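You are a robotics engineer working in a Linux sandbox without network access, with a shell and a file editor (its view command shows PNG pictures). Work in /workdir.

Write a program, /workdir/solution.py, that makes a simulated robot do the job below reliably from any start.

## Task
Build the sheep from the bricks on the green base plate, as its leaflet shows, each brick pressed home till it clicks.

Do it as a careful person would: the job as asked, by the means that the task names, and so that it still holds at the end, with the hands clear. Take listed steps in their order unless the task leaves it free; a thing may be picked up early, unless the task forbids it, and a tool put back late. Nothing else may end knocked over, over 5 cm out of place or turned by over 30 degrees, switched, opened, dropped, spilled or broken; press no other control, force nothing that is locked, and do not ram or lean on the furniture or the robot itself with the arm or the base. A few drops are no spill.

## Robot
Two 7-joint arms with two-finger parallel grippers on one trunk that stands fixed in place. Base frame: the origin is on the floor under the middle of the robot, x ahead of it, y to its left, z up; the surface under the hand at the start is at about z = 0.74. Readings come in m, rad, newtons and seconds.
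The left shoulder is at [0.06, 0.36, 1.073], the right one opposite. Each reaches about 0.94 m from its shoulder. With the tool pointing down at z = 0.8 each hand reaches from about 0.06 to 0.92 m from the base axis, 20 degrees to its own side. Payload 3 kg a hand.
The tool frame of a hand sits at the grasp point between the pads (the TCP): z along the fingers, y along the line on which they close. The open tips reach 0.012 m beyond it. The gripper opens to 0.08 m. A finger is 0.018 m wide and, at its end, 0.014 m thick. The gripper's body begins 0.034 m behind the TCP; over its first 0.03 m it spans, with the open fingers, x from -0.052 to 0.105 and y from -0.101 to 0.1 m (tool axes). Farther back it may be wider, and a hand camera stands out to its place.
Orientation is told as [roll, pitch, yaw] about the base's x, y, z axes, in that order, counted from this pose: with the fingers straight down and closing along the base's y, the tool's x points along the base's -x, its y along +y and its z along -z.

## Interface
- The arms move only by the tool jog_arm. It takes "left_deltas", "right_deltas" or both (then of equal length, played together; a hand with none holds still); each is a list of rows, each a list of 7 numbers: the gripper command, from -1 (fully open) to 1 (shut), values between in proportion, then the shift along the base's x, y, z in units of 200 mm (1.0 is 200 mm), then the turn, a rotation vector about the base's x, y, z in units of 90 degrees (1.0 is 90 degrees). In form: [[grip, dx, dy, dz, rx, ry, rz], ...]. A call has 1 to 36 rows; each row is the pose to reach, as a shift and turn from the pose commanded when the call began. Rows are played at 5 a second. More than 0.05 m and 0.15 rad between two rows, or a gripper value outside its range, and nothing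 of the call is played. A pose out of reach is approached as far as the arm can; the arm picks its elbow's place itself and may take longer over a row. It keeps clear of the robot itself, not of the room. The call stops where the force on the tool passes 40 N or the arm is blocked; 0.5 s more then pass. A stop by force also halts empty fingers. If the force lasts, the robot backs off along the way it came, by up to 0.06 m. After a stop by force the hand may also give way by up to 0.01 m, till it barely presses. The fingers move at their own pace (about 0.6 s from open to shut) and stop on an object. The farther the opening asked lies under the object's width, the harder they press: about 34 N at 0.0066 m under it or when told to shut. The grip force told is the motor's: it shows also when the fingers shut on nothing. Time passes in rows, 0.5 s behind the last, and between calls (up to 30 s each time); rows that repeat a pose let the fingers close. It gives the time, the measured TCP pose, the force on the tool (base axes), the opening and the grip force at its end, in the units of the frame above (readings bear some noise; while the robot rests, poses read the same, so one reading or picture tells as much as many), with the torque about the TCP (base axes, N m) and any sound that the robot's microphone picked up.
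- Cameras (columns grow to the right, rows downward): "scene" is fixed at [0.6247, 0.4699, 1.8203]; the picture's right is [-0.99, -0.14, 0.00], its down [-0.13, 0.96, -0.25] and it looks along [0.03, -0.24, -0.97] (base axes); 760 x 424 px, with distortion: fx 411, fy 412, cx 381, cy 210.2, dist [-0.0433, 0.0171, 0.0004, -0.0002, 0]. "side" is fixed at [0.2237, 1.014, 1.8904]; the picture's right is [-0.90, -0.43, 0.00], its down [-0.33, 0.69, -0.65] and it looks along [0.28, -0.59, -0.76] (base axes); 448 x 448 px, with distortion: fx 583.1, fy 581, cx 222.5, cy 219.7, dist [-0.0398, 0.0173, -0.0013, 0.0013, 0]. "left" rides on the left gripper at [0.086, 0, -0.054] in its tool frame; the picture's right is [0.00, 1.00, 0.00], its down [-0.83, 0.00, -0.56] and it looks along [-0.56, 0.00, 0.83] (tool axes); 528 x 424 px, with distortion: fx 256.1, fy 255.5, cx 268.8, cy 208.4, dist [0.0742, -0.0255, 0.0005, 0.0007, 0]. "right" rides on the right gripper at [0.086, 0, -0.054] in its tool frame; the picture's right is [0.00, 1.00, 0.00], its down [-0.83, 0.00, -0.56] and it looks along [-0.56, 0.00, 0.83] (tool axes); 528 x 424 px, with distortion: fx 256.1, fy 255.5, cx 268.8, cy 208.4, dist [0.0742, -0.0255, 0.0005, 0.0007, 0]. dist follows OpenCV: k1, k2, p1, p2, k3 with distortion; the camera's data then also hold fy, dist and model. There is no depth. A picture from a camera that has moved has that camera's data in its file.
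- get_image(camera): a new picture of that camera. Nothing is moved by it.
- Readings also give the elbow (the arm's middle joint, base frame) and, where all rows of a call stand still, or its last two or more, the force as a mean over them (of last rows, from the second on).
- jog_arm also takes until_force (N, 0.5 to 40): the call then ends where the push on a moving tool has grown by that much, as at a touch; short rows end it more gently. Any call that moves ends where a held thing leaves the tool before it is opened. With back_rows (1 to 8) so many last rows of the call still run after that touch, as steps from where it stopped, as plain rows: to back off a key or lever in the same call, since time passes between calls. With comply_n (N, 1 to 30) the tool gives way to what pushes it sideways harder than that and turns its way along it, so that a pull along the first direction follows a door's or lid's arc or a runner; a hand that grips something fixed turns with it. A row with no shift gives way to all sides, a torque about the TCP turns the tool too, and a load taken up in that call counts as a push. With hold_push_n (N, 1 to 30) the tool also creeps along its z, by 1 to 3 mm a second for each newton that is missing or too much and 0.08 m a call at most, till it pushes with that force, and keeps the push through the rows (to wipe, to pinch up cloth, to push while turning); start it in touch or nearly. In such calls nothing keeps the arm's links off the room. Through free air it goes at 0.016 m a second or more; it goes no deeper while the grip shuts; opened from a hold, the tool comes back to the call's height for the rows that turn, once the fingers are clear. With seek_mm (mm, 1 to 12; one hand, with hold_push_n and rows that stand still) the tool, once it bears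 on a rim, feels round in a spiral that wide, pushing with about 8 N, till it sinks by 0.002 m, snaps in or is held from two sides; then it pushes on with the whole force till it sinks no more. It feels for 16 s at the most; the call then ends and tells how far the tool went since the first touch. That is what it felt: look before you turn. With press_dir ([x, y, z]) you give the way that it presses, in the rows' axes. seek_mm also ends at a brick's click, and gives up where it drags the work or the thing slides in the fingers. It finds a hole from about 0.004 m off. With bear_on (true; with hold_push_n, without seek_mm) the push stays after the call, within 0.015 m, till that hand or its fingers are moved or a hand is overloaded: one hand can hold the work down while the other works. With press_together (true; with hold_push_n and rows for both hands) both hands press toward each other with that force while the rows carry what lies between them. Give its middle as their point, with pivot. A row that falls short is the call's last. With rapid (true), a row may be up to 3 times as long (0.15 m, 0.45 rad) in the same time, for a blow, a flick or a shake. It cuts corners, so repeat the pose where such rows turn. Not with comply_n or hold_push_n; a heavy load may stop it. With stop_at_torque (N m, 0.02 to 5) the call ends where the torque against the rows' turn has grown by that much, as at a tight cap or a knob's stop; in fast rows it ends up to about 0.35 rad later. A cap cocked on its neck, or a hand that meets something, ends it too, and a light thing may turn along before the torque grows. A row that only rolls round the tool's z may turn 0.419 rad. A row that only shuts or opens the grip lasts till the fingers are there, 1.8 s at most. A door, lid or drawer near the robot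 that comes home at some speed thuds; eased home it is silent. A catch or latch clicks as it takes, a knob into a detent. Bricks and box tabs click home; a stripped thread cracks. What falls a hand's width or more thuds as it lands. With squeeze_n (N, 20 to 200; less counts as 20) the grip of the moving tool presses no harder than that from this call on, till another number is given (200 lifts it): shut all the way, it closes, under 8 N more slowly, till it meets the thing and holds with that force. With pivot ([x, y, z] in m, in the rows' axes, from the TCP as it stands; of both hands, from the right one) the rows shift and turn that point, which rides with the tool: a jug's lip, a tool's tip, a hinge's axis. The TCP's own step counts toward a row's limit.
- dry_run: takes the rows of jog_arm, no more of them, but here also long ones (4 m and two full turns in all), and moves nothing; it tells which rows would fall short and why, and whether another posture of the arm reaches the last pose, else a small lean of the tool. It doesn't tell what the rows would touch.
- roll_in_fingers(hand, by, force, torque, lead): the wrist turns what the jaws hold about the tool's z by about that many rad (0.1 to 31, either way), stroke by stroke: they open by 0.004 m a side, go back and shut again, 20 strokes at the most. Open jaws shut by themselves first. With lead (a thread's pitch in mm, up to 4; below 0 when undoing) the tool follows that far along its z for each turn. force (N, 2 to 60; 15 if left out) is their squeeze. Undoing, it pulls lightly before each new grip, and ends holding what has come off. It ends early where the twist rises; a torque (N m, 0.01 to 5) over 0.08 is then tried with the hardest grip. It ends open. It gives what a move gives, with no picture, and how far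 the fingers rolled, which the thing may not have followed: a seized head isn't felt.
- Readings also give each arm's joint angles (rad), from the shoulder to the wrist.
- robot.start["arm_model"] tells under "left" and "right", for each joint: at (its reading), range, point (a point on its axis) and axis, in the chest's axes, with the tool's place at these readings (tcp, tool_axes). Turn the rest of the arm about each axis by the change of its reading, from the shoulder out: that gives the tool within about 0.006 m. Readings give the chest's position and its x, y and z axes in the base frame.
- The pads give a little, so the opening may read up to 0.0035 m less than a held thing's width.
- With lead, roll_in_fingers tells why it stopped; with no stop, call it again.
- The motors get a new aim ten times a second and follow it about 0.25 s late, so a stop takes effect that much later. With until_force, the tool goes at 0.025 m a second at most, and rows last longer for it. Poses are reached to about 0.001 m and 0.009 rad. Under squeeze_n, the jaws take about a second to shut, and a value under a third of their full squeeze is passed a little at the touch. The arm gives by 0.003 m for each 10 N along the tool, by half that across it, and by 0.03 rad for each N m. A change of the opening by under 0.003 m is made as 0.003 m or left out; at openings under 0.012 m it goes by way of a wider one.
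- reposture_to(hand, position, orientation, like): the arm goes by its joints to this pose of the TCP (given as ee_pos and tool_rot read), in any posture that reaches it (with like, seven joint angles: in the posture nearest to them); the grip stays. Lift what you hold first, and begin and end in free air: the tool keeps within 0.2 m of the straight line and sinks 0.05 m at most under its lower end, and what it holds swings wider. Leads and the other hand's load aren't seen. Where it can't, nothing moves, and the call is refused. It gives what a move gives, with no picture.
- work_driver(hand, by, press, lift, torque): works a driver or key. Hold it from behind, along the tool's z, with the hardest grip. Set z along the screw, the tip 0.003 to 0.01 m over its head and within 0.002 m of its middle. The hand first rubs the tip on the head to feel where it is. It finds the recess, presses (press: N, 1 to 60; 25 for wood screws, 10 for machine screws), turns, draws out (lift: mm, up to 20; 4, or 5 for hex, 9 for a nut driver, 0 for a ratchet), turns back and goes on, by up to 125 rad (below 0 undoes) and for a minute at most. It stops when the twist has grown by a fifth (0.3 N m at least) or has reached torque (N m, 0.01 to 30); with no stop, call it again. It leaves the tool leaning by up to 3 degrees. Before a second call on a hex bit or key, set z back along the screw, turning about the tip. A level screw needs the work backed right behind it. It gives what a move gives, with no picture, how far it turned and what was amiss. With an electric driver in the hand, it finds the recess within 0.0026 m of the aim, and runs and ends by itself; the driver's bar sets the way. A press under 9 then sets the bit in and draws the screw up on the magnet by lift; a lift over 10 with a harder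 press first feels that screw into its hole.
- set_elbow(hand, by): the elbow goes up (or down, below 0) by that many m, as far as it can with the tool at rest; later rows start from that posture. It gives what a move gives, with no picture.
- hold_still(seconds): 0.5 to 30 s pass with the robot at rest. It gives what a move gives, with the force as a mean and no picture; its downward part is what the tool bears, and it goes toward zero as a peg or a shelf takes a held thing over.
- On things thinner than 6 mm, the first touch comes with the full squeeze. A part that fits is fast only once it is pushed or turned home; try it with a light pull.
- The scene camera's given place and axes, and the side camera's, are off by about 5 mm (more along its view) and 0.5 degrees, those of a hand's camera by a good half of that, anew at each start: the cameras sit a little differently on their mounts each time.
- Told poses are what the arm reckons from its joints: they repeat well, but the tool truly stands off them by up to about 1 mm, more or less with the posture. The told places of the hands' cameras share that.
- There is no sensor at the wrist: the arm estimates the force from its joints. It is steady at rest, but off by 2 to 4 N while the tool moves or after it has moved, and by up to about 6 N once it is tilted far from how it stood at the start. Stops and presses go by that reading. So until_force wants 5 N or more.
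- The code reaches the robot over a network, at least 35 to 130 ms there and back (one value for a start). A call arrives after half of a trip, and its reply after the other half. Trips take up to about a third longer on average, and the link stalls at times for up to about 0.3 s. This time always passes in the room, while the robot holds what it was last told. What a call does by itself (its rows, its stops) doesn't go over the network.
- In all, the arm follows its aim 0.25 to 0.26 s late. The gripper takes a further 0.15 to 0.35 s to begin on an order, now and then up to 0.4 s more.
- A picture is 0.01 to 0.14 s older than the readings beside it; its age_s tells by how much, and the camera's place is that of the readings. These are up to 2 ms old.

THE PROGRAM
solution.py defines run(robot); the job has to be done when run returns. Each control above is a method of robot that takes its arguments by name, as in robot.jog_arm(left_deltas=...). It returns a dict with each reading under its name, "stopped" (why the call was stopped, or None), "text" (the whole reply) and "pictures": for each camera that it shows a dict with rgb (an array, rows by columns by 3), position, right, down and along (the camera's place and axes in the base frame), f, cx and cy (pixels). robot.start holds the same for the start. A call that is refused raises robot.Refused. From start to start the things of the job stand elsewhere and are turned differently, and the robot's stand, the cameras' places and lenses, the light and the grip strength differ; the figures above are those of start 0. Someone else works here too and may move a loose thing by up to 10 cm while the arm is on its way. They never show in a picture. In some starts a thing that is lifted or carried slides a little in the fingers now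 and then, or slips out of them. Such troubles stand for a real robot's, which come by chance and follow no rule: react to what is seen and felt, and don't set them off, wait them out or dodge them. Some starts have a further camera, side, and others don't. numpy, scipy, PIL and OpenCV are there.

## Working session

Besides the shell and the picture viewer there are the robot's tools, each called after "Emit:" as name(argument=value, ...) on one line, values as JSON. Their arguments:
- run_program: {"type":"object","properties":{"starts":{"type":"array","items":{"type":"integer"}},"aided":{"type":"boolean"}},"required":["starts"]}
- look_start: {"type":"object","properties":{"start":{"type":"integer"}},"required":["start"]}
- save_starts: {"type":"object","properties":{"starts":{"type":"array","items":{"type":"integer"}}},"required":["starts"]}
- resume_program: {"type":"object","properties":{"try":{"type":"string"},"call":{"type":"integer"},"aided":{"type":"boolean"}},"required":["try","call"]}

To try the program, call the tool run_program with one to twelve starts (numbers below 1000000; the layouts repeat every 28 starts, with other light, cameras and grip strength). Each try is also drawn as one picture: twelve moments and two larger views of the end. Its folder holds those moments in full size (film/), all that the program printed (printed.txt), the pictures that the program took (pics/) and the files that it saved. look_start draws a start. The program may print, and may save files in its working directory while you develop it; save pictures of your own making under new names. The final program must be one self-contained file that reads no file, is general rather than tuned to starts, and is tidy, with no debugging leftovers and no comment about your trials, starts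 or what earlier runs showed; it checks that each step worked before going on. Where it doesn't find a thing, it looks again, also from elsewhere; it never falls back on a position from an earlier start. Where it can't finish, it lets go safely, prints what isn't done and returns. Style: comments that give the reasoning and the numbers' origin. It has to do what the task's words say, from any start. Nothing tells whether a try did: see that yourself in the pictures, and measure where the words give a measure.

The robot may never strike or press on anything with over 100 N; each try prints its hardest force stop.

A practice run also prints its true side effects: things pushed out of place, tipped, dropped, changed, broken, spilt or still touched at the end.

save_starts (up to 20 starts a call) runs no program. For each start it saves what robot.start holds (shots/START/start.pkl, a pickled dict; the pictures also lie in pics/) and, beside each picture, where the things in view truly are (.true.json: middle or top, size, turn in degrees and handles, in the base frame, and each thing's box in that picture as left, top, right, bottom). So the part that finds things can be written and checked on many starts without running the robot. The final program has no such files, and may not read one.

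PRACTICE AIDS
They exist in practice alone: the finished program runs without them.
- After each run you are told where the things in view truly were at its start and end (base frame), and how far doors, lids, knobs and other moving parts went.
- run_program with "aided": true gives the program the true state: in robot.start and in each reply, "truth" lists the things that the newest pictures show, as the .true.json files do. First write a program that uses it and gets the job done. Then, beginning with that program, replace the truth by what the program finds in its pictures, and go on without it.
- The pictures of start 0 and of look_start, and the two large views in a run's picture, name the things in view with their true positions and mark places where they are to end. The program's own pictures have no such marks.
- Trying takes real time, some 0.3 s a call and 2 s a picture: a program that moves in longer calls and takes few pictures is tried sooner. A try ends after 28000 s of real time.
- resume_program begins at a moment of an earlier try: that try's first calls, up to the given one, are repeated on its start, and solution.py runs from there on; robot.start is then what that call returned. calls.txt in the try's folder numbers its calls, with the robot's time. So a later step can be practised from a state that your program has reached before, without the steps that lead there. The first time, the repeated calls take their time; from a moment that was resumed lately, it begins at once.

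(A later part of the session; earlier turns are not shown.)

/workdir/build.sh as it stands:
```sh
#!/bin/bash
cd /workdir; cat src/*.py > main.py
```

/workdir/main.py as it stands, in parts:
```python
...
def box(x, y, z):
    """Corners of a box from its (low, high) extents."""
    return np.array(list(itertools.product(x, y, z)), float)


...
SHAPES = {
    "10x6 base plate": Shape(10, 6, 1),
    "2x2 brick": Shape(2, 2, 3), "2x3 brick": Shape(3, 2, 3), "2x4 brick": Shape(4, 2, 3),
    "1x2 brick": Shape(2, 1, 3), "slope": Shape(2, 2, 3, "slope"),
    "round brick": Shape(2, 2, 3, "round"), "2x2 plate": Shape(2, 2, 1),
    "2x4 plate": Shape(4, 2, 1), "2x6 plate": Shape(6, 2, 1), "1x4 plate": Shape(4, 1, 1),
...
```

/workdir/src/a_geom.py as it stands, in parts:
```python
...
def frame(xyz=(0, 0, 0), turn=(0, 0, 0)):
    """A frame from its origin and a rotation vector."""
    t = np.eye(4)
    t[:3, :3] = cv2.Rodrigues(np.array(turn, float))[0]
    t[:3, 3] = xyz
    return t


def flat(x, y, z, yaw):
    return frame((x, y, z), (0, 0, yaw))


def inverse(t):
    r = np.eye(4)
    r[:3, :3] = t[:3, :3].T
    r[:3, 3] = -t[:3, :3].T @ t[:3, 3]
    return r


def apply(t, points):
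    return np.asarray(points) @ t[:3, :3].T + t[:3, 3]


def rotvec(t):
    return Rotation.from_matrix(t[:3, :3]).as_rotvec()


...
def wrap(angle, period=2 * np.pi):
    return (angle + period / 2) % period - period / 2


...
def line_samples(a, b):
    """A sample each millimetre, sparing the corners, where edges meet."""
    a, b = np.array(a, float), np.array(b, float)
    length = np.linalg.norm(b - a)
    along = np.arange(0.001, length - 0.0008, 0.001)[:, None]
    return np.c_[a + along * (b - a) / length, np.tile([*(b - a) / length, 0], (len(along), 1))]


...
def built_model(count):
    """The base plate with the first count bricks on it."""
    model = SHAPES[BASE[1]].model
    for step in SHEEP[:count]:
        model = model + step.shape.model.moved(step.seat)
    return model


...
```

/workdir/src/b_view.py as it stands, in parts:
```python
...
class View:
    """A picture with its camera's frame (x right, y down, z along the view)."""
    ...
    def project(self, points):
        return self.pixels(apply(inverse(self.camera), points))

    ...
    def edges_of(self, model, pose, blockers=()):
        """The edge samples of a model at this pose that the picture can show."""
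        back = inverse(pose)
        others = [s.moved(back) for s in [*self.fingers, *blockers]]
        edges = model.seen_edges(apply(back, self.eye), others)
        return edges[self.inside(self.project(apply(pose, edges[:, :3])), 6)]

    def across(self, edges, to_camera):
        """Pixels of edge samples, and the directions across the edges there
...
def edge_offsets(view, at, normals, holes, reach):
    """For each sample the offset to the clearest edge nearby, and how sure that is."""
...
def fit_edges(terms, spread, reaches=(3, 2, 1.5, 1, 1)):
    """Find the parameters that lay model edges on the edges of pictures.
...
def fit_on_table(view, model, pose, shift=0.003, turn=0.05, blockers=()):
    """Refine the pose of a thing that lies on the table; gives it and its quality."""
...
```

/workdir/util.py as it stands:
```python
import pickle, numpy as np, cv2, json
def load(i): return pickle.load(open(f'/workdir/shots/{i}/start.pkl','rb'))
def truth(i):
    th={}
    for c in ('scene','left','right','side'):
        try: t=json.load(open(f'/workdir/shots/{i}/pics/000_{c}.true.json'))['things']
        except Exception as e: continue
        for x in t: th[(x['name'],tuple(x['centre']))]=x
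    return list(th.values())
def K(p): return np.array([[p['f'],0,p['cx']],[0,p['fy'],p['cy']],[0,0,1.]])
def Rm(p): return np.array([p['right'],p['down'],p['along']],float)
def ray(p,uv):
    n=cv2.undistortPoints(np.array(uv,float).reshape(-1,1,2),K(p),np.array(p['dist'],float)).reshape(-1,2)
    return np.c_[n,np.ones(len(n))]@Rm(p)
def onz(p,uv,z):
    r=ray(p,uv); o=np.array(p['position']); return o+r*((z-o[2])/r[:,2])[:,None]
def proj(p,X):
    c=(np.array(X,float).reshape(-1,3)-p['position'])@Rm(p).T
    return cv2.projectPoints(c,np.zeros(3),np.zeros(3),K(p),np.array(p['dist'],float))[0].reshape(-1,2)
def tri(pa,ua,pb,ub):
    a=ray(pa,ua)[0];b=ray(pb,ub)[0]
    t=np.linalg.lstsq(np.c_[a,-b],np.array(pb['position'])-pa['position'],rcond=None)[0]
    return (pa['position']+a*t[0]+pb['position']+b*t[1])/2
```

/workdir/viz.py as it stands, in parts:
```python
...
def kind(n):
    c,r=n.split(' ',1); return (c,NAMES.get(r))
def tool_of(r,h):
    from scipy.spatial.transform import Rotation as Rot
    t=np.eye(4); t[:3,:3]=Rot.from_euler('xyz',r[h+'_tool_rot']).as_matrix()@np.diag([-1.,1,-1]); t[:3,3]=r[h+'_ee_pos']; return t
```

```bash
cd /workdir && cat t_cal.py && cat solution.py | tail -60 && ls runs && python3 -c "
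from util import *
s=load(0)
for k,v in s.items():
    if k not in ('pictures','text','arm_model'): print(k,v)
print(s['arm_model']['left'])
print(s['pictures'].keys(), {k:(v if k!='rgb' else v.shape) for k,v in s['pictures']['left'].items()})
"; cat shots/0/pics/000_scene.true.json | head -c 2500
```

```text
import pickle,sys,time,numpy as np, main as M
from viz import *
for run in ('008_start1','008_start18'):
    L=[x for x in pickle.load(open(f'runs/{run}/out.pkl','rb')) if x['tag']=='cal']
    b=L[0]['truth'][0]; P=M.flat(*b['centre'][:2],0.74,np.radians(b['yaw'])); mod=M.built_model(0)
    V=[M.View(x['pic'],tool=tool_of(x['r'],'left'),opening=x['r']['left_opening']) for x in L]
    t=time.time()
    C=[]
    for v in V:
        p,q=M.fit_on_table(v,mod,P,0.007,0.03)
        back=M.inverse(v.camera)
        x,q2=M.fit_edges([(v,v.edges_of(mod,p),lambda x:back@p@M.frame(x[:3],x[3:]))],[.01]*3+[.01]*3,(5,5,4,4,3,3,2,1.5,1,1))
        p=p@M.frame(x[:3],x[3:]); C.append(back@p)
        print(round(q,2),round(q2,2),((p[:3,3]-P[:3,3])*1000).round(2),np.degrees(M.rotvec(p@M.inverse(P))).round(2), 'mount told',(M.inverse(v.tool)@v.told)[:3,3].round(4))
    print(time.time()-t)
    from scipy.optimize import least_squares
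    def res(x):
        Pp=P@M.frame(x[6:9],(0,0,x[9])); o=[]
        for v,c in zip(V,C):
            e=M.inverse(Pp)@v.told@M.frame(x[:3],x[3:6])@c; o.append(np.r_[e[:3,3]*1000,np.degrees(M.rotvec(e))*2])
        return np.concatenate(o)
    s=least_squares(res,np.zeros(10)); print('mount',(s.x[:3]*1000).round(2),np.degrees(s.x[3:6]).round(2),'plate',(s.x[6:9]*1000).round(2),np.degrees(s.x[9]).round(2)); print(res(s.x).reshape(-1,6).round(2))
    if run=='008_start1': ims=[overlay(V[k],[(mod,V[k].camera@C[k])],size=600) for k in (1,7)]
    else: ims+=[overlay(V[7],[(mod,V[7].camera@C[7])],size=600)]
sheet(ims,3)
import numpy as np, pickle
from scipy.spatial.transform import Rotation as Rot
R0=np.diag([-1.,1,-1])
def pose(r,h): return np.array(r[h+'_ee_pos']), Rot.from_euler('xyz',r[h+'_tool_rot']).as_matrix()@R0
def E(s,a): return Rot.from_euler(s,a,degrees=True).as_matrix()
STD={'stopped','text','clock','pictures','truth','chest position','chest axes'}
class D:
    def __init__(s,robot): s.robot=robot; s.r=robot.start; s.out=[]; s.g={'left':-1,'right':-1}; s.truth=robot.start.get('truth')
    def show(s,tag,h='left'):
        r=s.r
        print(tag,r['clock'],r['stopped'],r[h+'_ee_pos'],r[h+'_tool_rot'],'F',r[h+'_contact_force'],'T',r[h+'_ft_torque'],'o',r[h+'_opening'],r[h+'_grip_force'],{k:v for k,v in r.items() if k not in STD and not k.startswith(('left_','right_')) and 'joints allow' not in k})
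    def move(s,h,p=None,R=None,g=None,extra=1,step=0.04,tag='',**kw):
        p0,Ra=pose(s.r,h)
        if g is not None: s.g[h]=g
        d=np.zeros(3) if p is None else np.array(p)-p0; w=np.zeros(3) if R is None else Rot.from_matrix(R@Ra.T).as_rotvec()
        n=int(max(1,np.ceil(np.linalg.norm(d)/step),np.ceil(np.linalg.norm(w)/0.12)))
        rows=[[s.g[h],*(d*k/n/0.2),*(w*k/n/(np.pi/2))] for k in range(1,n+1)]
        rows+=[rows[-1]]*extra
        s.r=s.robot.jog_arm(**{h+'_deltas':rows},**kw)
        if tag: s.show(tag,h)
        return s.r
    def shot(s,c,tag=''):
        g=s.robot.get_image(camera=c); s.truth=g.get('truth'); s.out.append(dict(cam=c,pic=g['pictures'][c],r={k:v for k,v in s.r.items() if k not in('pictures','truth','text')},truth=s.truth,tag=tag))
    def save(s): pickle.dump(s.out,open('out.pkl','wb'))
def run(robot):
    d=D(robot); T=robot.start['truth']; L='left'; cam=np.array([0.086,0,-0.054])
    d.move('right',[0.35,-0.45,1.05],R0)
    c=np.array(T[0]['centre']); c[2]=0.74
    R=E('y',34)@R0
    for x,y in ((0.6,0.62),(0.6,0.3),(0.6,-0.02)):
        d.move(L,np.array([x,y,1.14])-R@cam,R,tag='survey'); d.shot(L,'survey')
    for yaw,tilt,h in ((90,0,0.07),(0,0,0.07),(0,0,0.13),(0,25,0.07),(-90,0,0.07),(-170,0,0.07),(-170,25,0.07),(-45,0,0.04)):
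        R=E('z',yaw)@E('y',tilt)@R0
        d.move(L,c+[0,0,h],R,tag='cal'); d.shot(L,'cal')
    # touch the table beside the plate
    d.move(L,c+[0,0,0.1],R0); 
    C=np.array([t['centre'][:2] for t in T])
    for g in ((0.42,0.4),(0.7,0.3),(0.55,0.0)):
        G=np.array([(g[0]+a,g[1]+b) for a in np.arange(-.1,.1,.01) for b in np.arange(-.1,.1,.01)])
        dd=np.linalg.norm(G[:,None]-C,axis=2); dd[:,0]-=0.06; p=G[dd.min(1).argmax()]
        d.move(L,[*p,0.85],R0,g=0.5); d.move(L,[*p,0.757],R0)
        for k in range(4):
            d.r=robot.jog_arm(left_deltas=[[0.5,0,0,-(0.004 if k==0 else 0.002)/0.2,0,0,0]]*4); d.show('touch')
        d.shot(L,'touch'); d.move(L,[*p,0.85],R0)
    d.save()
003_start19
004_start0
005_start0
006_start0
007_start15
008_start1
008_start18
stopped None
clock 0.0
left_ee_pos [0.456, 0.376, 1.0534]
left_tool_rot [0.0, 0.0, 0.0]
left_contact_force [0.0, 0.0, 0.0]
left_ft_torque [0.0, 0.0, 0.0]
left_opening 0.08
left_grip_force 0.2
left_joint angles [-0.08, -0.443, 0.038, 2.573, 0.019, 1.012, -0.056]
left_elbow [-0.0009, 0.3518, 1.3939]
right_ee_pos [0.5978, -0.0155, 0.9871]
right_tool_rot [0.0, 0.0, 0.0]
right_contact_force [0.0, 0.0, 0.0]
right_ft_torque [0.0, 0.0, 0.0]
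right_opening 0.08
right_grip_force 0.1
right_joint angles [0.499, 0.354, 0.079, 1.813, -0.033, 0.976, 0.592]
right_elbow [0.2211, -0.2651, 1.341]
chest position [0.0001, 0.0001, 1.073]
chest axes [[1.0, 0.0, 0.0], [0.0, 1.0, 0.0], [0.0, 0.0, 1.0]]
{'at': [-0.08098, -0.44331, 0.03875, 2.57209, 0.0199, 1.01299, -0.0562], 'range': [[-2.86234, 2.86234], [-1.72788, 1.72788], [-2.86234, 2.86234], [0.10472, 3.03687], [-2.86234, 2.86234], [-0.57596, 3.12414], [-3.64774, 2.07694]], 'point': [[0.06, 0.36, 0.0], [0.06, 0.36, 0.0], [-0.0751, 0.349, 0.2855], [-0.0006, 0.3519, 0.3208], [0.3683, 0.3711, 0.1874], [0.3683, 0.3711, 0.1874], [0.4561, 0.3761, 0.0804]], 'axis': [[0.0, 0.0, -1.0], [-0.081, 0.9967, 0.0], [0.4275, 0.0347, -0.9033], [-0.0461, 0.9988, 0.0166], [-0.8469, -0.0479, 0.5296], [-0.0566, 0.9984, -0.0003], [0.0003, 0.0003, 1.0]], 'slides': [False, False, False, False, False, False, False], 'tcp': [0.4561, 0.376, -0.0196], 'tool_axes': [[-1.0, -0.0005, 0.0003], [-0.0005, 1.0, -0.0003], [-0.0003, -0.0003, -1.0]]}
dict_keys(['scene', 'right', 'left', 'side']) {'position': array([0.3699, 0.3763, 1.1079]), 'right': array([-1.7e-03,  1.0e+00,  6.0e-04]), 'down': array([0.8276, 0.0011, 0.5613]), 'along': array([ 0.5613,  0.0014, -0.8276]), 'f': 256.1, 'cx': 268.8, 'cy': 208.4, 'fy': 255.5, 'dist': array([ 0.0742, -0.0255,  0.0005,  0.0007,  0.    ]), 'model': 'radial', 'age_s': 0.049, 'rgb': (424, 528, 3)}
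{"time_s": 0.0, "things": [{"name": "green base plate", "centre": [0.678, 0.313, 0.745], "size": [0.16, 0.096, 0.011], "yaw": 41.0, "tilt": 0, "foot_top_z": [0.74, 0.751], "box": [338, 223, 408, 286]}, {"name": "black two-by-two brick", "centre": [0.625, 0.576, 0.752], "size": [0.032, 0.032, 0.023], "yaw": 101.0, "tilt": 0, "foot_top_z": [0.74, 0.763], "box": [372, 354, 385, 369]}, {"name": "black two-by-two brick", "centre": [0.467, -0.011, 0.752], "size": [0.032, 0.032, 0.023], "yaw": 179.0, "tilt": 0, "foot_top_z": [0.74, 0.763], "box": [456, 143, 471, 157]}, {"name": "white two-by-six building plate", "centre": [0.744, -0.069, 0.745], "size": [0.096, 0.032, 0.011], "yaw": -66.0, "tilt": 0, "foot_top_z": [0.74, 0.751], "box": [359, 104, 379, 136]}, {"name": "white two-by-four brick", "centre": [0.832, 0.516, 0.752], "size": [0.064, 0.032, 0.023], "yaw": 71.0, "tilt": 0, "foot_top_z": [0.74, 0.763], "box": [289, 310, 313, 339]}, {"name": "white two-by-four brick", "centre": [0.605, 0.495, 0.752], "size": [0.064, 0.032, 0.023], "yaw": 12.0, "tilt": 0, "foot_top_z": [0.74, 0.763], "box": [378, 321, 404, 337]}, {"name": "white two-by-four brick", "centre": [0.513, 0.304, 0.752], "size": [0.064, 0.032, 0.023], "yaw": 99.0, "tilt": 0, "foot_top_z": [0.74, 0.763], "box": [428, 246, 442, 271]}, {"name": "white two-by-two sloped brick", "centre": [0.503, 0.465, 0.752], "size": [0.032, 0.032, 0.023], "yaw": 66.0, "tilt": 0, "foot_top_z": [0.74, 0.763], "box": [424, 313, 442, 331]}, {"name": "white two-by-two brick", "centre": [0.443, 0.182, 0.752], "size": [0.032, 0.032, 0.023], "yaw": 150.0, "tilt": 0, "foot_top_z": [0.74, 0.763], "box": [457, 209, 475, 226]}, {"name": "white two-by-four building plate", "centre": [0.447, 0.384, 0.745], "size": [0.064, 0.032, 0.011], "yaw": 86.0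, "tilt": 0, "foot_top_z": [0.74, 0.751], "box": [449, 279, 466, 307]}, {"name": "red two-by-two building plate", "centre": [0.562, 0.003, 0.745], "size": [0.032, 0.032, 0.011], "yaw": -78.0, "tilt": 0, "foot_top_z": [0.74, 0.751], "box": [423, 145, 435, 157]}, {"name": "black two-by-three brick", "centre": [0.525, 0.201, 0.752], "size": [0.048, 0.032, 0.023], "yaw": -9.0, "tilt": 0, "foot_top_z": [0.74, 0.763], "box": [425, 211, 446, 229]}, {"name": "black one-by-four building plate", "centre": [0.716, 0.491, 0.745], "size": [0.064, 0.016, 0.011], "yaw": 132.0, "tilt": 0, "foot_top_z": [0.74, 0.751], "box": [339, 308, 358, 333]}, {"name": "black two-by-two sloped brick", "centre": [0.511
```

View /workdir/pics/b.png

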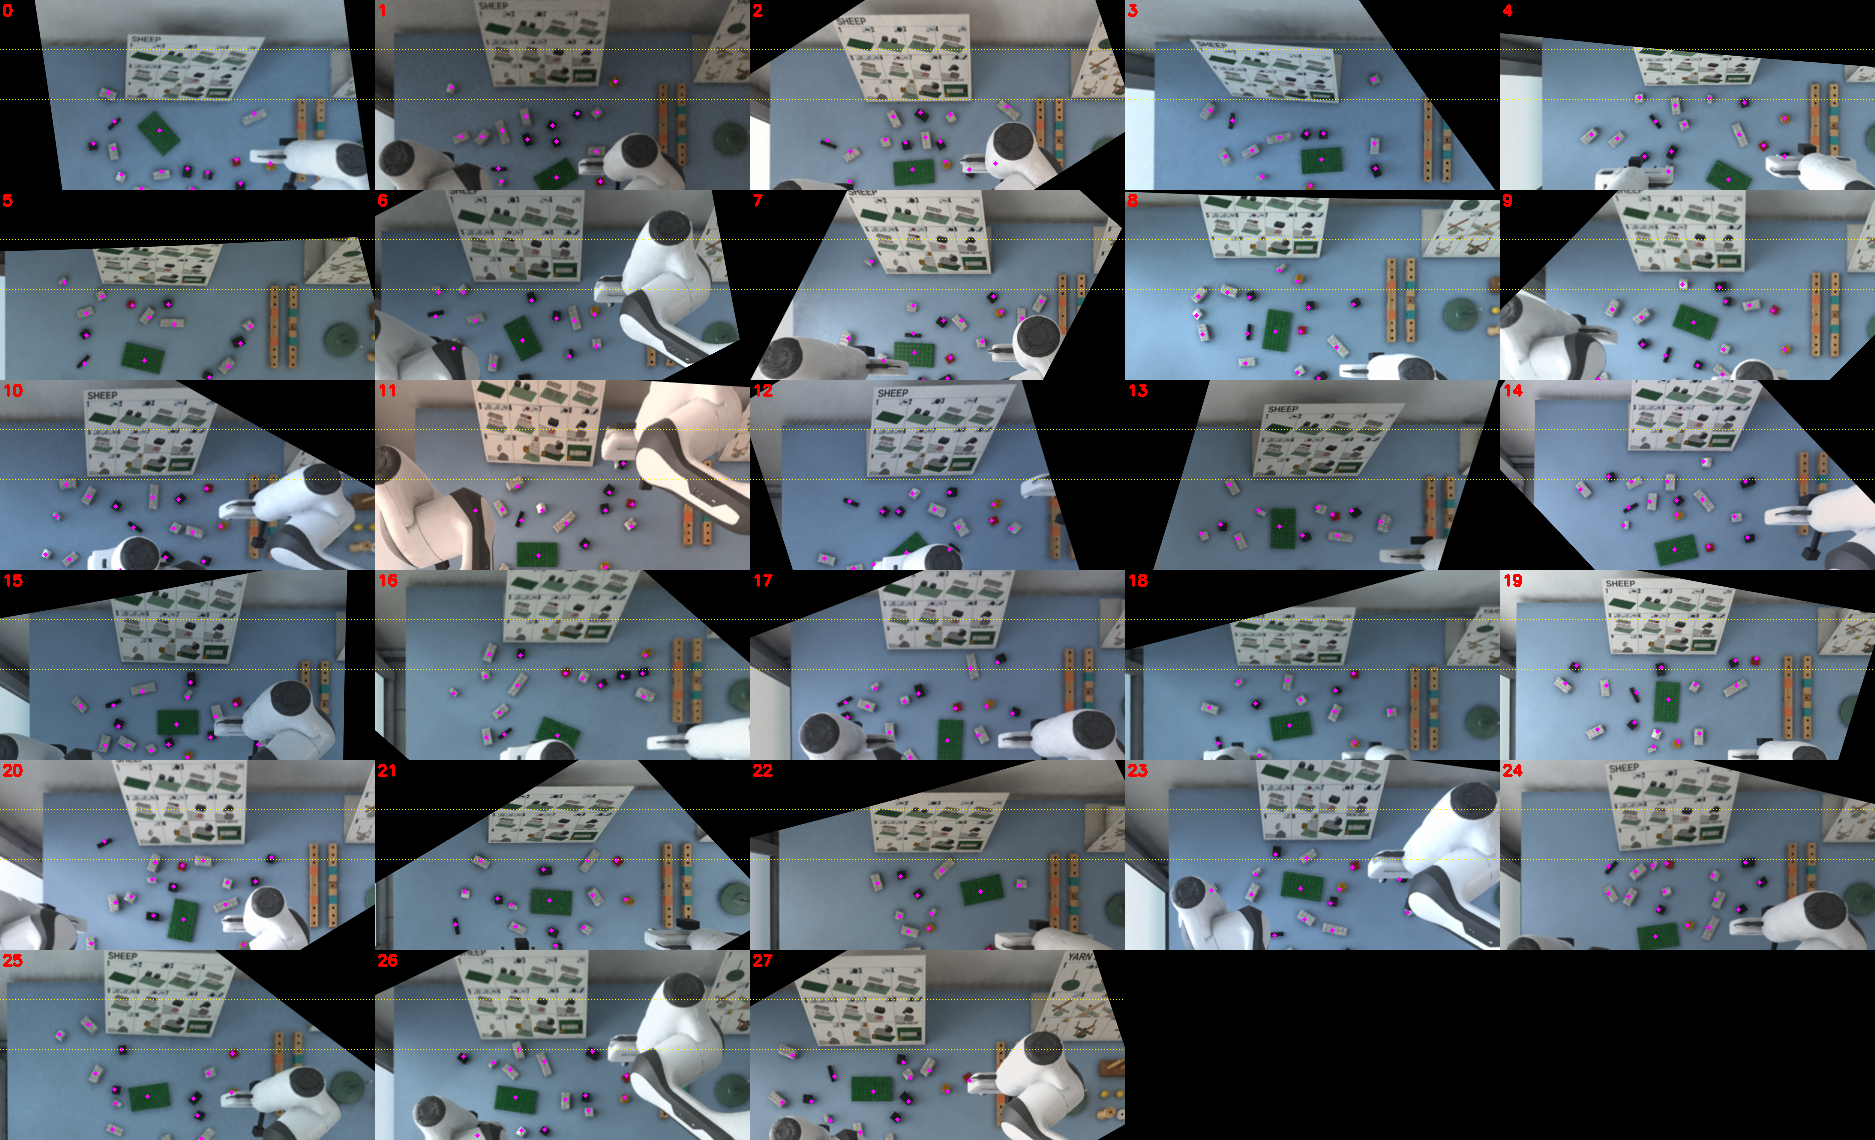

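View /workdir/pics/a.png

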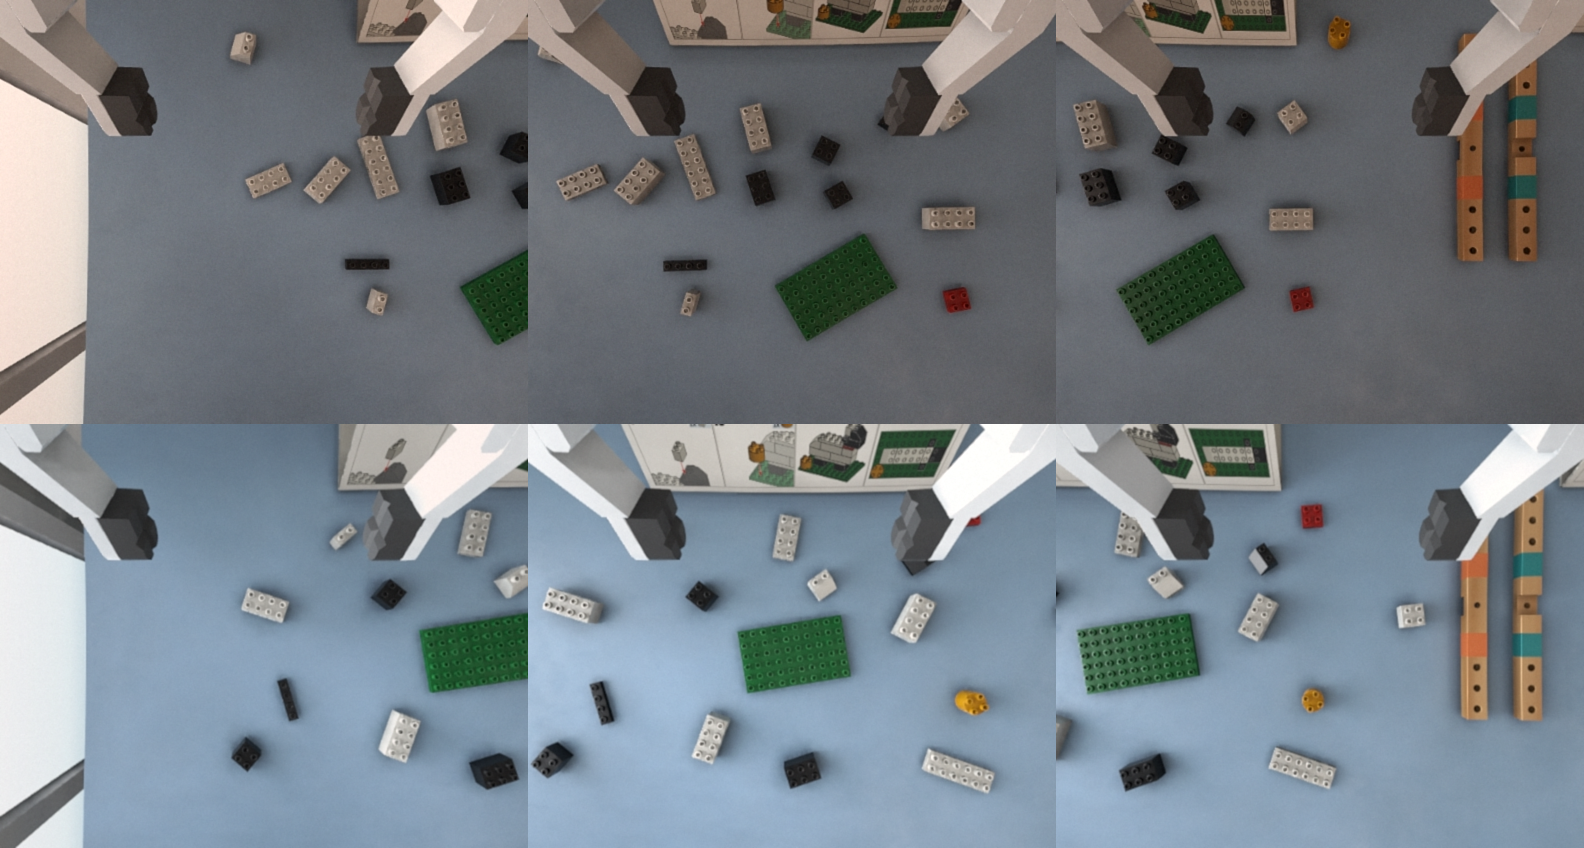

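```bash
cd /workdir && cat > t_fing.py <<'E'
import pickle,numpy as np, main as M, cv2
from viz import *
from util import *
ims=[]
L=[x for x in pickle.load(open('runs/008_start18/out.pkl','rb'))]
for x in (L[1],L[-1]):
    im=x['pic']['rgb'][::-1,::-1]
    print(x['r']['left_opening'])
    ims.append(cv2.resize(im[0:170,:],None,fx=3.3,fy=3.3,interpolation=cv2.INTER_CUBIC))
cv2.imwrite('pics/a.png',(255*(np.vstack(ims)[:,:,::-1]/255)**0.6).astype(np.uint8))
print({round(t['foot_top_z'][0],3) for i in range(32) for t in truth(i) if 'brick' in t['name'] or 'plate' in t['name']})
print({t['name'] for i in range(32) for t in truth(i)})
E
python3 t_fing.py
```

```text
0.0799
0.0194
{0.74}
{'white two-by-six building plate', 'white two-by-two sloped brick', 'green base plate', 'black two-by-two sloped brick', 'white two-by-four brick', 'yellow round brick', 'black two-by-two brick', 'white two-by-four building plate', 'black two-by-three brick', 'white one-by-two brick', 'white two-by-two brick', 'red two-by-two building plate', 'black one-by-four building plate'}
```

View /workdir/pics/a.png

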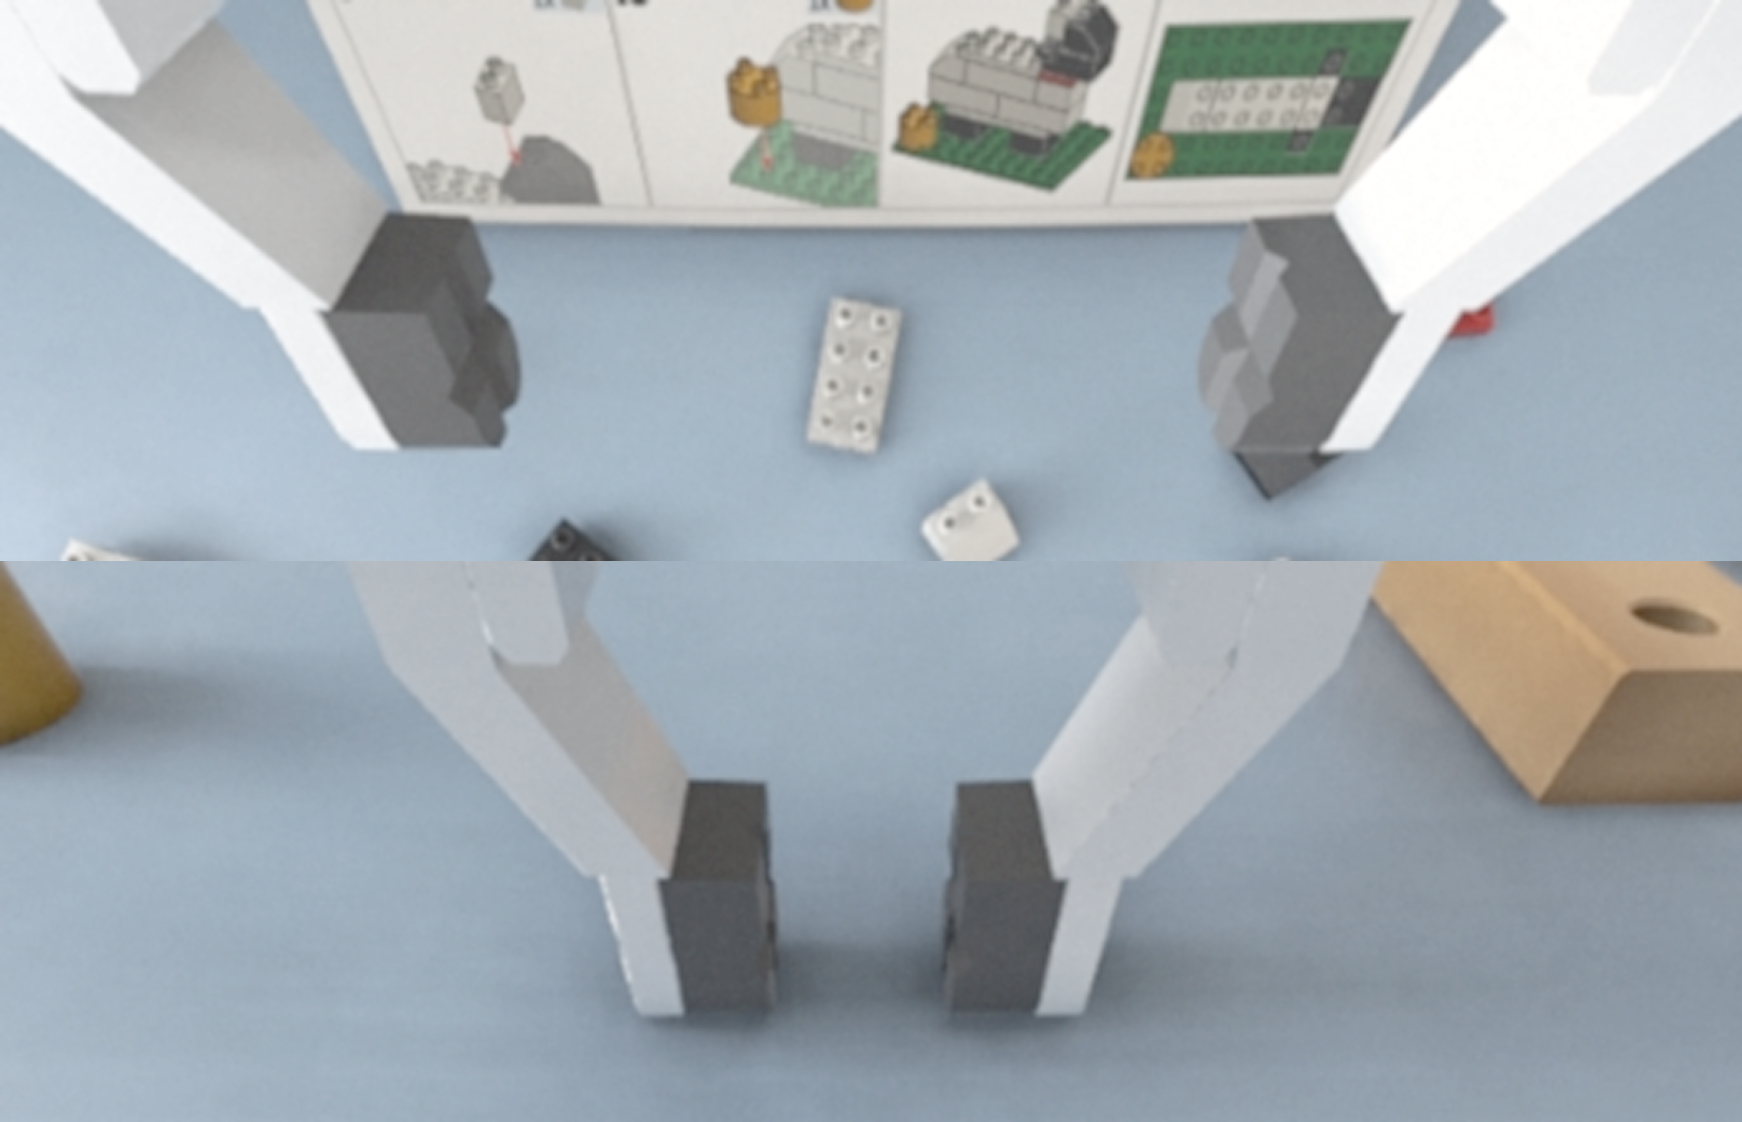

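```bash
cd /workdir && cat > t_cal2.py <<'E'
import pickle,sys,time,numpy as np, main as M
from viz import *
from scipy.optimize import least_squares
np.set_printoptions(suppress=True,linewidth=160)
NOM=M.frame((0.0862,0,-0.0544),np.radians([-26.81,-26.81,87.05]))
res_all={}
for run in ('008_start1','008_start18'):
    L=[x for x in pickle.load(open(f'runs/{run}/out.pkl','rb')) if x['tag']=='cal']
    b=L[0]['truth'][0]; P=M.flat(*b['centre'][:2],0.74,np.radians(b['yaw'])); mod=M.built_model(0)
    V=[M.View(x['pic'],tool=tool_of(x['r'],'left'),opening=x['r']['left_opening']) for x in L]
    C=[]
    def fit6(v,p,re):
        back=M.inverse(v.camera)
        x,q2=M.fit_edges([(v,v.edges_of(mod,p),lambda x:back@p@M.frame(x[:3],x[3:]))],[.01]*3+[.01]*3,re)
        return back@p@M.frame(x[:3],x[3:]),q2
    for v in V[:7]:
        p,q=M.fit_on_table(v,mod,P,0.007,0.03)
        C.append(fit6(v,p,(5,5,4,4,3,3,2,1.5,1,1))[0])
    def bundle(mode):
        def res(x):
            Pp=P@M.frame(x[6:9],(0,0,x[9])); o=[]
            for v,c in zip(V,C):
                cam=v.told if mode=='told' else v.tool@NOM
                e=M.inverse(Pp)@cam@M.frame(x[:3],x[3:6])@c; o.append(np.r_[e[:3,3]*1000,np.degrees(M.rotvec(e))*2])
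            return np.concatenate(o)
        s=least_squares(res,np.zeros(10)); return s.x,res(s.x).reshape(-1,6)
    x,_=bundle('told')
    for v in V: v.camera=v.told@M.frame(x[:3],x[3:6])
    C=[]
    for v in V:
        c,q=fit6(v,P@M.frame(x[6:9],(0,0,x[9])),(3,2,1.5,1,1)); C.append(c); print(round(q,2),end=' ')
    print()
    for mode in ('told','tool'):
        x,r=bundle(mode); print(mode,'mount',(x[:3]*1000).round(2),np.degrees(x[3:6]).round(2),'plate',(x[6:9]*1000).round(2),np.degrees(x[9]).round(2),'rms',np.sqrt((r**2).mean(0)).round(3))
    res_all[run]=NOM@M.frame(x[:3],x[3:6])
    for v in V:
        e=M.inverse(v.tool@NOM)@v.told; print('   ',(v.told[:3,3]-(v.tool@NOM)[:3,3]).round(5)*1000,np.degrees(M.rotvec(v.told@M.inverse(v.tool@NOM))).round(2))
pickle.dump(res_all,open('mounts.pkl','wb'))
E
./build.sh; python3 t_cal2.py
```

```text
0.71 0.65 0.64 0.76 0.71 0.67 0.72 0.63 
told mount [-1.15 -0.92  0.65] [-0.11  0.16  0.  ] plate [ 0.56 -0.71 -0.08] 0.43 rms [0.133 0.117 0.2   0.188 0.258 0.092]
tool mount [-0.97 -0.95  0.74] [-0.11  0.12  0.05] plate [ 0.45 -0.47 -0.24] 0.3 rms [0.144 0.113 0.221 0.165 0.247 0.103]
    [ 0.25  0.3  -0.3 ] [0.01 0.03 0.07]
    [0.01 0.14 0.17] [0.04 0.   0.11]
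    [0.26 0.16 0.06] [-0.08  0.05  0.06]
    [0.22 0.54 0.17] [-0.05 -0.02 -0.  ]
    [-0.02  0.09  0.07] [-0.05  0.03  0.14]
    [0.03 0.25 0.07] [-0.05 -0.05  0.13]
    [0.28 0.31 0.05] [0.04 0.01 0.01]
    [0.24 0.32 0.37] [-0.01  0.    0.06]
0.64 0.64 0.58 0.67 0.66 0.64 0.66 0.65 
told mount [0.87 0.97 3.19] [ 0.29 -0.02  0.  ] plate [-0.92  0.08  0.41] 0.36 rms [0.168 0.206 0.159 0.268 0.153 0.075]
tool mount [0.83 0.88 3.16] [ 0.28 -0.01 -0.02] plate [-0.59 -0.47  0.34] 0.38 rms [0.166 0.155 0.178 0.23  0.206 0.127]
    [ 0.35  0.1  -0.2 ] [ 0.06 -0.08 -0.06]
    [0.3  0.24 0.1 ] [ 0.05 -0.02  0.08]
    [0.3  0.29 0.3 ] [ 0.02 -0.01 -0.  ]
    [0.39 0.44 0.28] [ 0.03 -0.07 -0.01]
    [0.45 0.4  0.1 ] [ 0.03 -0.01  0.03]
    [0.17 0.29 0.17] [ 0.07 -0.05  0.01]
    [ 0.68  0.16 -0.09] [ 0.07 -0.03 -0.02]
    [ 0.17  0.43 -0.14] [ 0.03 -0.12  0.02]
```

```bash
cd /workdir && cat > t_fing.py <<'E'
import pickle,numpy as np, main as M, cv2
from viz import *
from util import *
np.set_printoptions(suppress=True,linewidth=160)
mounts=pickle.load(open('mounts.pkl','rb'))
def lines(w,b=0.0085,zt=-0.007,ze=0.012,hx=0.009):
    out=[]
    for s in (-1,1):
        y=s*(w/2+b); y0=s*(w/2+0.002); y1=s*(w/2+0.013)
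        out+=[M.line_samples((-hx,y,zt),(hx,y,zt)),M.line_samples((hx,y,zt),(hx,y,ze)),M.line_samples((hx,y0,ze),(hx,y1,ze)),M.line_samples((-hx,y0,zt),(-hx,y,zt)),M.line_samples((hx,y0,zt),(hx,y,zt))]
    return out
ims=[]
for run in mounts:
    L=[x for x in pickle.load(open(f'runs/{run}/out.pkl','rb'))]
    for x in (L[1],L[0],L[-1],L[-2]):
        v=M.View(x['pic']); v.camera=mounts[run]; w=x['r']['left_opening']
        o=[]
        for e in lines(w):
            at,n=v.across(e,M.inverse(v.camera)); off,sure=M.edge_offsets(v,at,n,e[:,6],4); o.append(np.median(off))
        print(run,w,np.round(o,2))
        if x is L[1] or x is L[-1]:
            im=cv2.resize((255*(x['pic']['rgb']/255)**0.6).astype(np.uint8),None,fx=4,fy=4,interpolation=cv2.INTER_CUBIC)
            for u,vv in (v.project(np.vstack(lines(w))[:,:3])+0.5)*4-0.5: cv2.circle(im,(int(u*16),int(vv*16)),16,(255,0,0),-1,cv2.LINE_AA,4)
            ims.append(im[::-1,::-1][200:600,300:1800])
cv2.imwrite('pics/a.png',np.vstack(ims[2:])[:,:,::-1])
E
python3 t_fing.py
```

```text
008_start1 0.0799 [ 3.18 -2.26 -1.03  3.61  2.61 -2.77  2.47 -0.9  -3.55 -2.89]
008_start1 0.0799 [ 3.29 -2.29  1.33  3.59  2.42 -2.74  2.6   1.53 -3.56 -2.86]
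008_start1 0.0204 [ 2.29 -2.49 -0.95  3.81 -0.84 -1.96  2.64  1.19 -3.68 -0.7 ]
008_start1 0.0201 [ 2.47 -2.13 -1.2   3.81 -1.84 -2.2   2.49  1.15 -3.59 -2.85]
008_start18 0.0799 [ 2.15 -2.46  0.09  2.79  2.08 -1.28  2.99  1.48 -2.48 -1.91]
008_start18 0.0799 [ 2.18 -2.28  2.53  2.47  2.6  -1.32  2.96 -0.64 -2.54 -1.95]
008_start18 0.0194 [ 2.17 -2.43 -1.86  2.6   0.53 -1.41  2.93  2.17 -2.49 -2.05]
008_start18 0.0197 [ 2.26 -2.31 -2.18  2.54  1.88 -1.49  2.69  2.14 -2.52 -1.96]
```

View /workdir/pics/a.png

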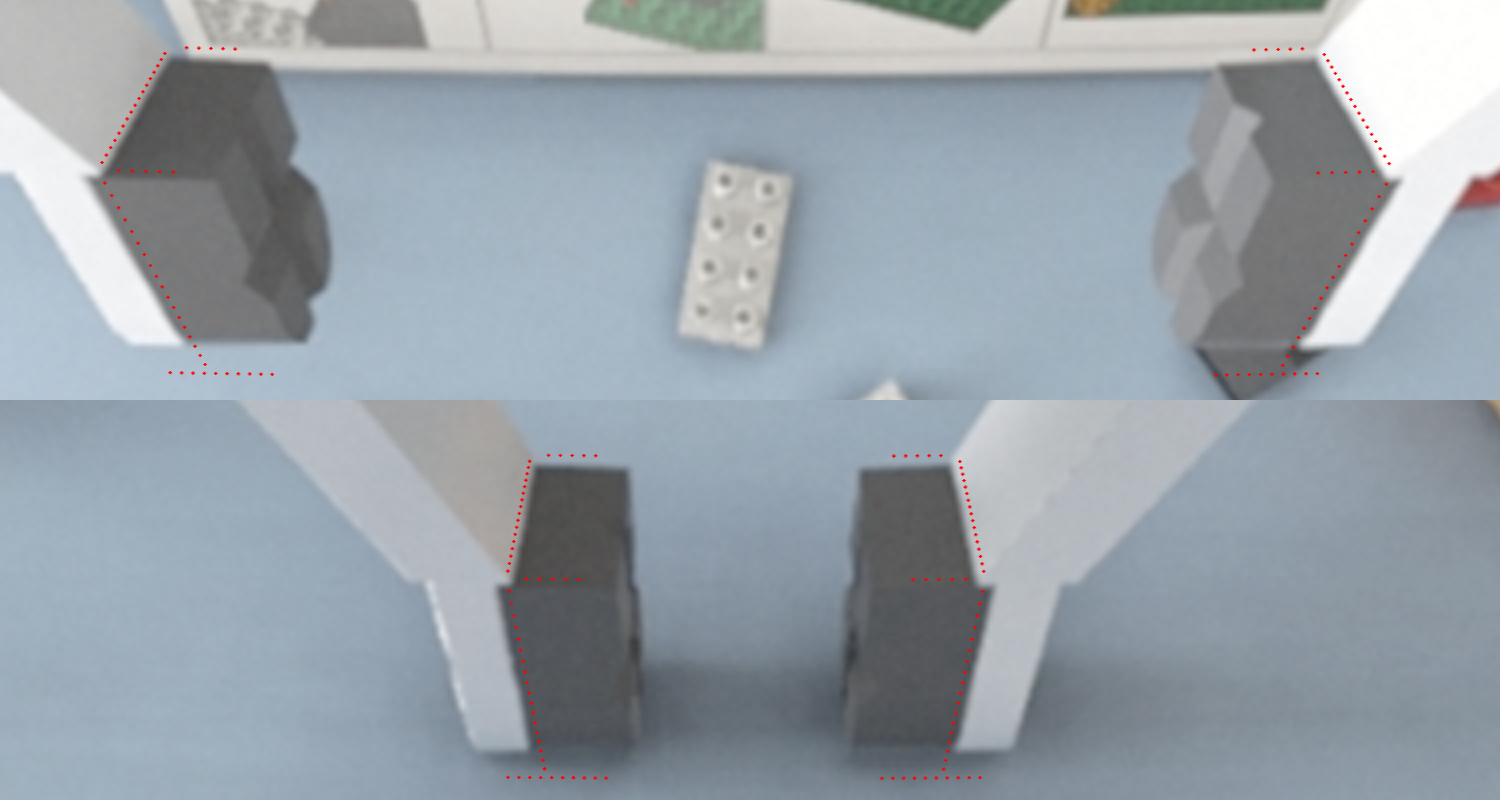

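```bash
cd /workdir && cat > t_far.py <<'E'
import numpy as np, main as M
from util import *
from viz import kind
S={'L':np.array([0.06,0.36,1.073]),'R':np.array([0.06,-0.36,1.073])}
def stretch(p,z,s):
    a=p-0.207*z; d=s-a; d=d-z*(d@z); return np.linalg.norm(a+0.088*d/np.linalg.norm(d)-s)
def poly(t):
    sh=M.SHAPES[kind(t['name'])[1]]; P=M.flat(*t['centre'][:2],0,np.radians(t['yaw']))
    return M.apply(P,M.box((-sh.half[0],sh.half[0]),(-sh.half[1],sh.half[1]),(0,)))[[0,1,3,2],:2]
def gap(a,b):
    def d(p,q):
        m=9
        for i in range(4):
            u,v=q[i],q[(i+1)%4]; t=np.clip((p-u)@(v-u)/((v-u)@(v-u)),0,1); m=min(m,np.linalg.norm(p-u-t[:,None]*(v-u),axis=1).min())
        return m
    return min(d(a,b),d(b,a))
for i in range(28):
    T=truth(i); P=[poly(t) for t in T]
    g=sorted(gap(P[a],P[b]) for a in range(len(T)) for b in range(a))
    print(i,len(T),'gaps',np.round(g[:3],3),'nright',sum(np.linalg.norm(np.array(t['centre'][:2])-S['L'][:2])>0.78 for t in T))
    for t in T:
        c=np.array([*t['centre'][:2],0.756]); h=min(S,key=lambda h:np.linalg.norm(c-S[h])); r=np.linalg.norm((c-S[h])[:2])
        if r>0.80:
            rel=np.degrees(M.wrap(np.radians(t['yaw'])-np.arctan2(*(c-S[h])[1::-1]),np.pi)); o=[]
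            for q in (0,90):
                y=np.radians(t['yaw']+q); u=np.array([np.cos(y),np.sin(y),0])
                o.append(min((round(stretch(c,np.sin(np.radians(a))*u+[0,0,-np.cos(np.radians(a))],S[h]),3),abs(a)) for a in range(-45,46,5)))
            print('    ',kind(t['name']),h,round(r,3),c[:2],'rel',round(rel),[(float(a),b) for a,b in o])
E
python3 t_far.py
```

```text
0 16 gaps [0.023 0.034 0.036] nright 2
1 16 gaps [0.023 0.028 0.029] nright 2
     ('white', 'slope') L 0.84 [0.85  0.645] rel 54 [(0.706, 45), (0.683, 45)]
     ('yellow', 'round brick') R 0.885 [ 0.873 -0.01 ] rel 43 [(0.733, 45), (0.739, 45)]
2 16 gaps [0.017 0.034 0.041] nright 1
3 16 gaps [0.031 0.032 0.035] nright 1
     ('white', '2x2 brick') R 0.882 [ 0.883 -0.044] rel 4 [(0.712, 45), (0.8, 5)]
4 16 gaps [0.025 0.031 0.037] nright 3
     ('black', 'slope') R 0.801 [ 0.788 -0.026] rel -12 [(0.637, 45), (0.712, 25)]
5 16 gaps [0.031 0.033 0.034] nright 1
     ('white', '1x2 brick') L 0.839 [0.831 0.692] rel -66 [(0.727, 45), (0.675, 45)]
6 16 gaps [0.031 0.033 0.041] nright 1
     ('white', '1x2 brick') L 0.805 [0.791 0.698] rel 68 [(0.698, 40), (0.643, 45)]
7 16 gaps [0.019 0.019 0.021] nright 4
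     ('white', '1x2 brick') L 0.861 [0.915 0.464] rel 51 [(0.721, 45), (0.706, 45)]
8 16 gaps [0.019 0.025 0.035] nright 2
     ('white', '1x2 brick') L 0.819 [0.878 0.331] rel -48 [(0.676, 45), (0.669, 45)]
9 16 gaps [0.026 0.038 0.042] nright 3
     ('black', '2x3 brick') L 0.804 [0.811 0.073] rel -65 [(0.691, 40), (0.642, 45)]
10 16 gaps [0.023 0.046 0.049] nright 1
11 16 gaps [0.025 0.032 0.039] nright 1
     ('black', '2x3 brick') R 0.864 [ 0.864 -0.045] rel -49 [(0.721, 45), (0.71, 45)]
12 16 gaps [0.018 0.027 0.033] nright 0
13 16 gaps [0.022 0.023 0.029] nright 0
14 16 gaps [0.021 0.028 0.031] nright 2
     ('white', 'slope') L 0.845 [0.874 0.134] rel -78 [(0.755, 25), (0.678, 45)]
     ('black', '2x3 brick') R 0.803 [ 0.793 -0.032] rel 86 [(0.722, 10), (0.638, 45)]
15 16 gaps [0.013 0.017 0.027] nright 0
16 16 gaps [0.025 0.033 0.035] nright 6
     ('white', '2x4 brick') L 0.812 [0.861 0.493] rel -31 [(0.653, 45), (0.686, 45)]
     ('yellow', 'round brick') R 0.831 [ 0.859 -0.13 ] rel -5 [(0.665, 45), (0.75, 5)]
17 16 gaps [0.03  0.031 0.031] nright 2
     ('black', '2x2 brick') R 0.834 [ 0.831 -0.041] rel 89 [(0.754, 0), (0.668, 45)]
18 16 gaps [0.026 0.029 0.042] nright 1
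19 16 gaps [0.019 0.029 0.032] nright 3
     ('black', '2x2 brick') L 0.809 [0.818 0.644] rel 40 [(0.658, 45), (0.67, 45)]
     ('red', '2x2 plate') R 0.836 [ 0.847 -0.077] rel -28 [(0.674, 45), (0.716, 45)]
     ('black', 'slope') L 0.854 [0.839 0.009] rel -41 [(0.702, 45), (0.712, 45)]
20 16 gaps [0.023 0.025 0.028] nright 3
     ('black', '1x4 plate') L 0.831 [0.873 0.53 ] rel -74 [(0.734, 30), (0.665, 45)]
21 16 gaps [0.024 0.025 0.049] nright 2
     ('red', '2x2 plate') R 0.814 [ 0.797 -0.014] rel -72 [(0.715, 30), (0.65, 45)]
22 16 gaps [0.019 0.027 0.028] nright 1
23 16 gaps [0.024 0.03  0.034] nright 2
24 16 gaps [0.019 0.024 0.029] nright 2
25 16 gaps [0.024 0.025 0.028] nright 3
     ('white', '2x4 brick') L 0.873 [0.9   0.597] rel 30 [(0.71, 45), (0.747, 45)]
     ('white', 'slope') L 0.875 [0.861 0.713] rel 33 [(0.715, 45), (0.744, 45)]
     ('red', '2x2 plate') L 0.8 [0.785 0.021] rel 52 [(0.665, 45), (0.647, 45)]
26 16 gaps [0.026 0.029 0.03 ] nright 1
27 16 gaps [0.027 0.029 0.03 ] nright 1
     ('white', '2x4 brick') L 0.832 [0.779 0.779] rel 39 [(0.678, 45), (0.694, 45)]
```

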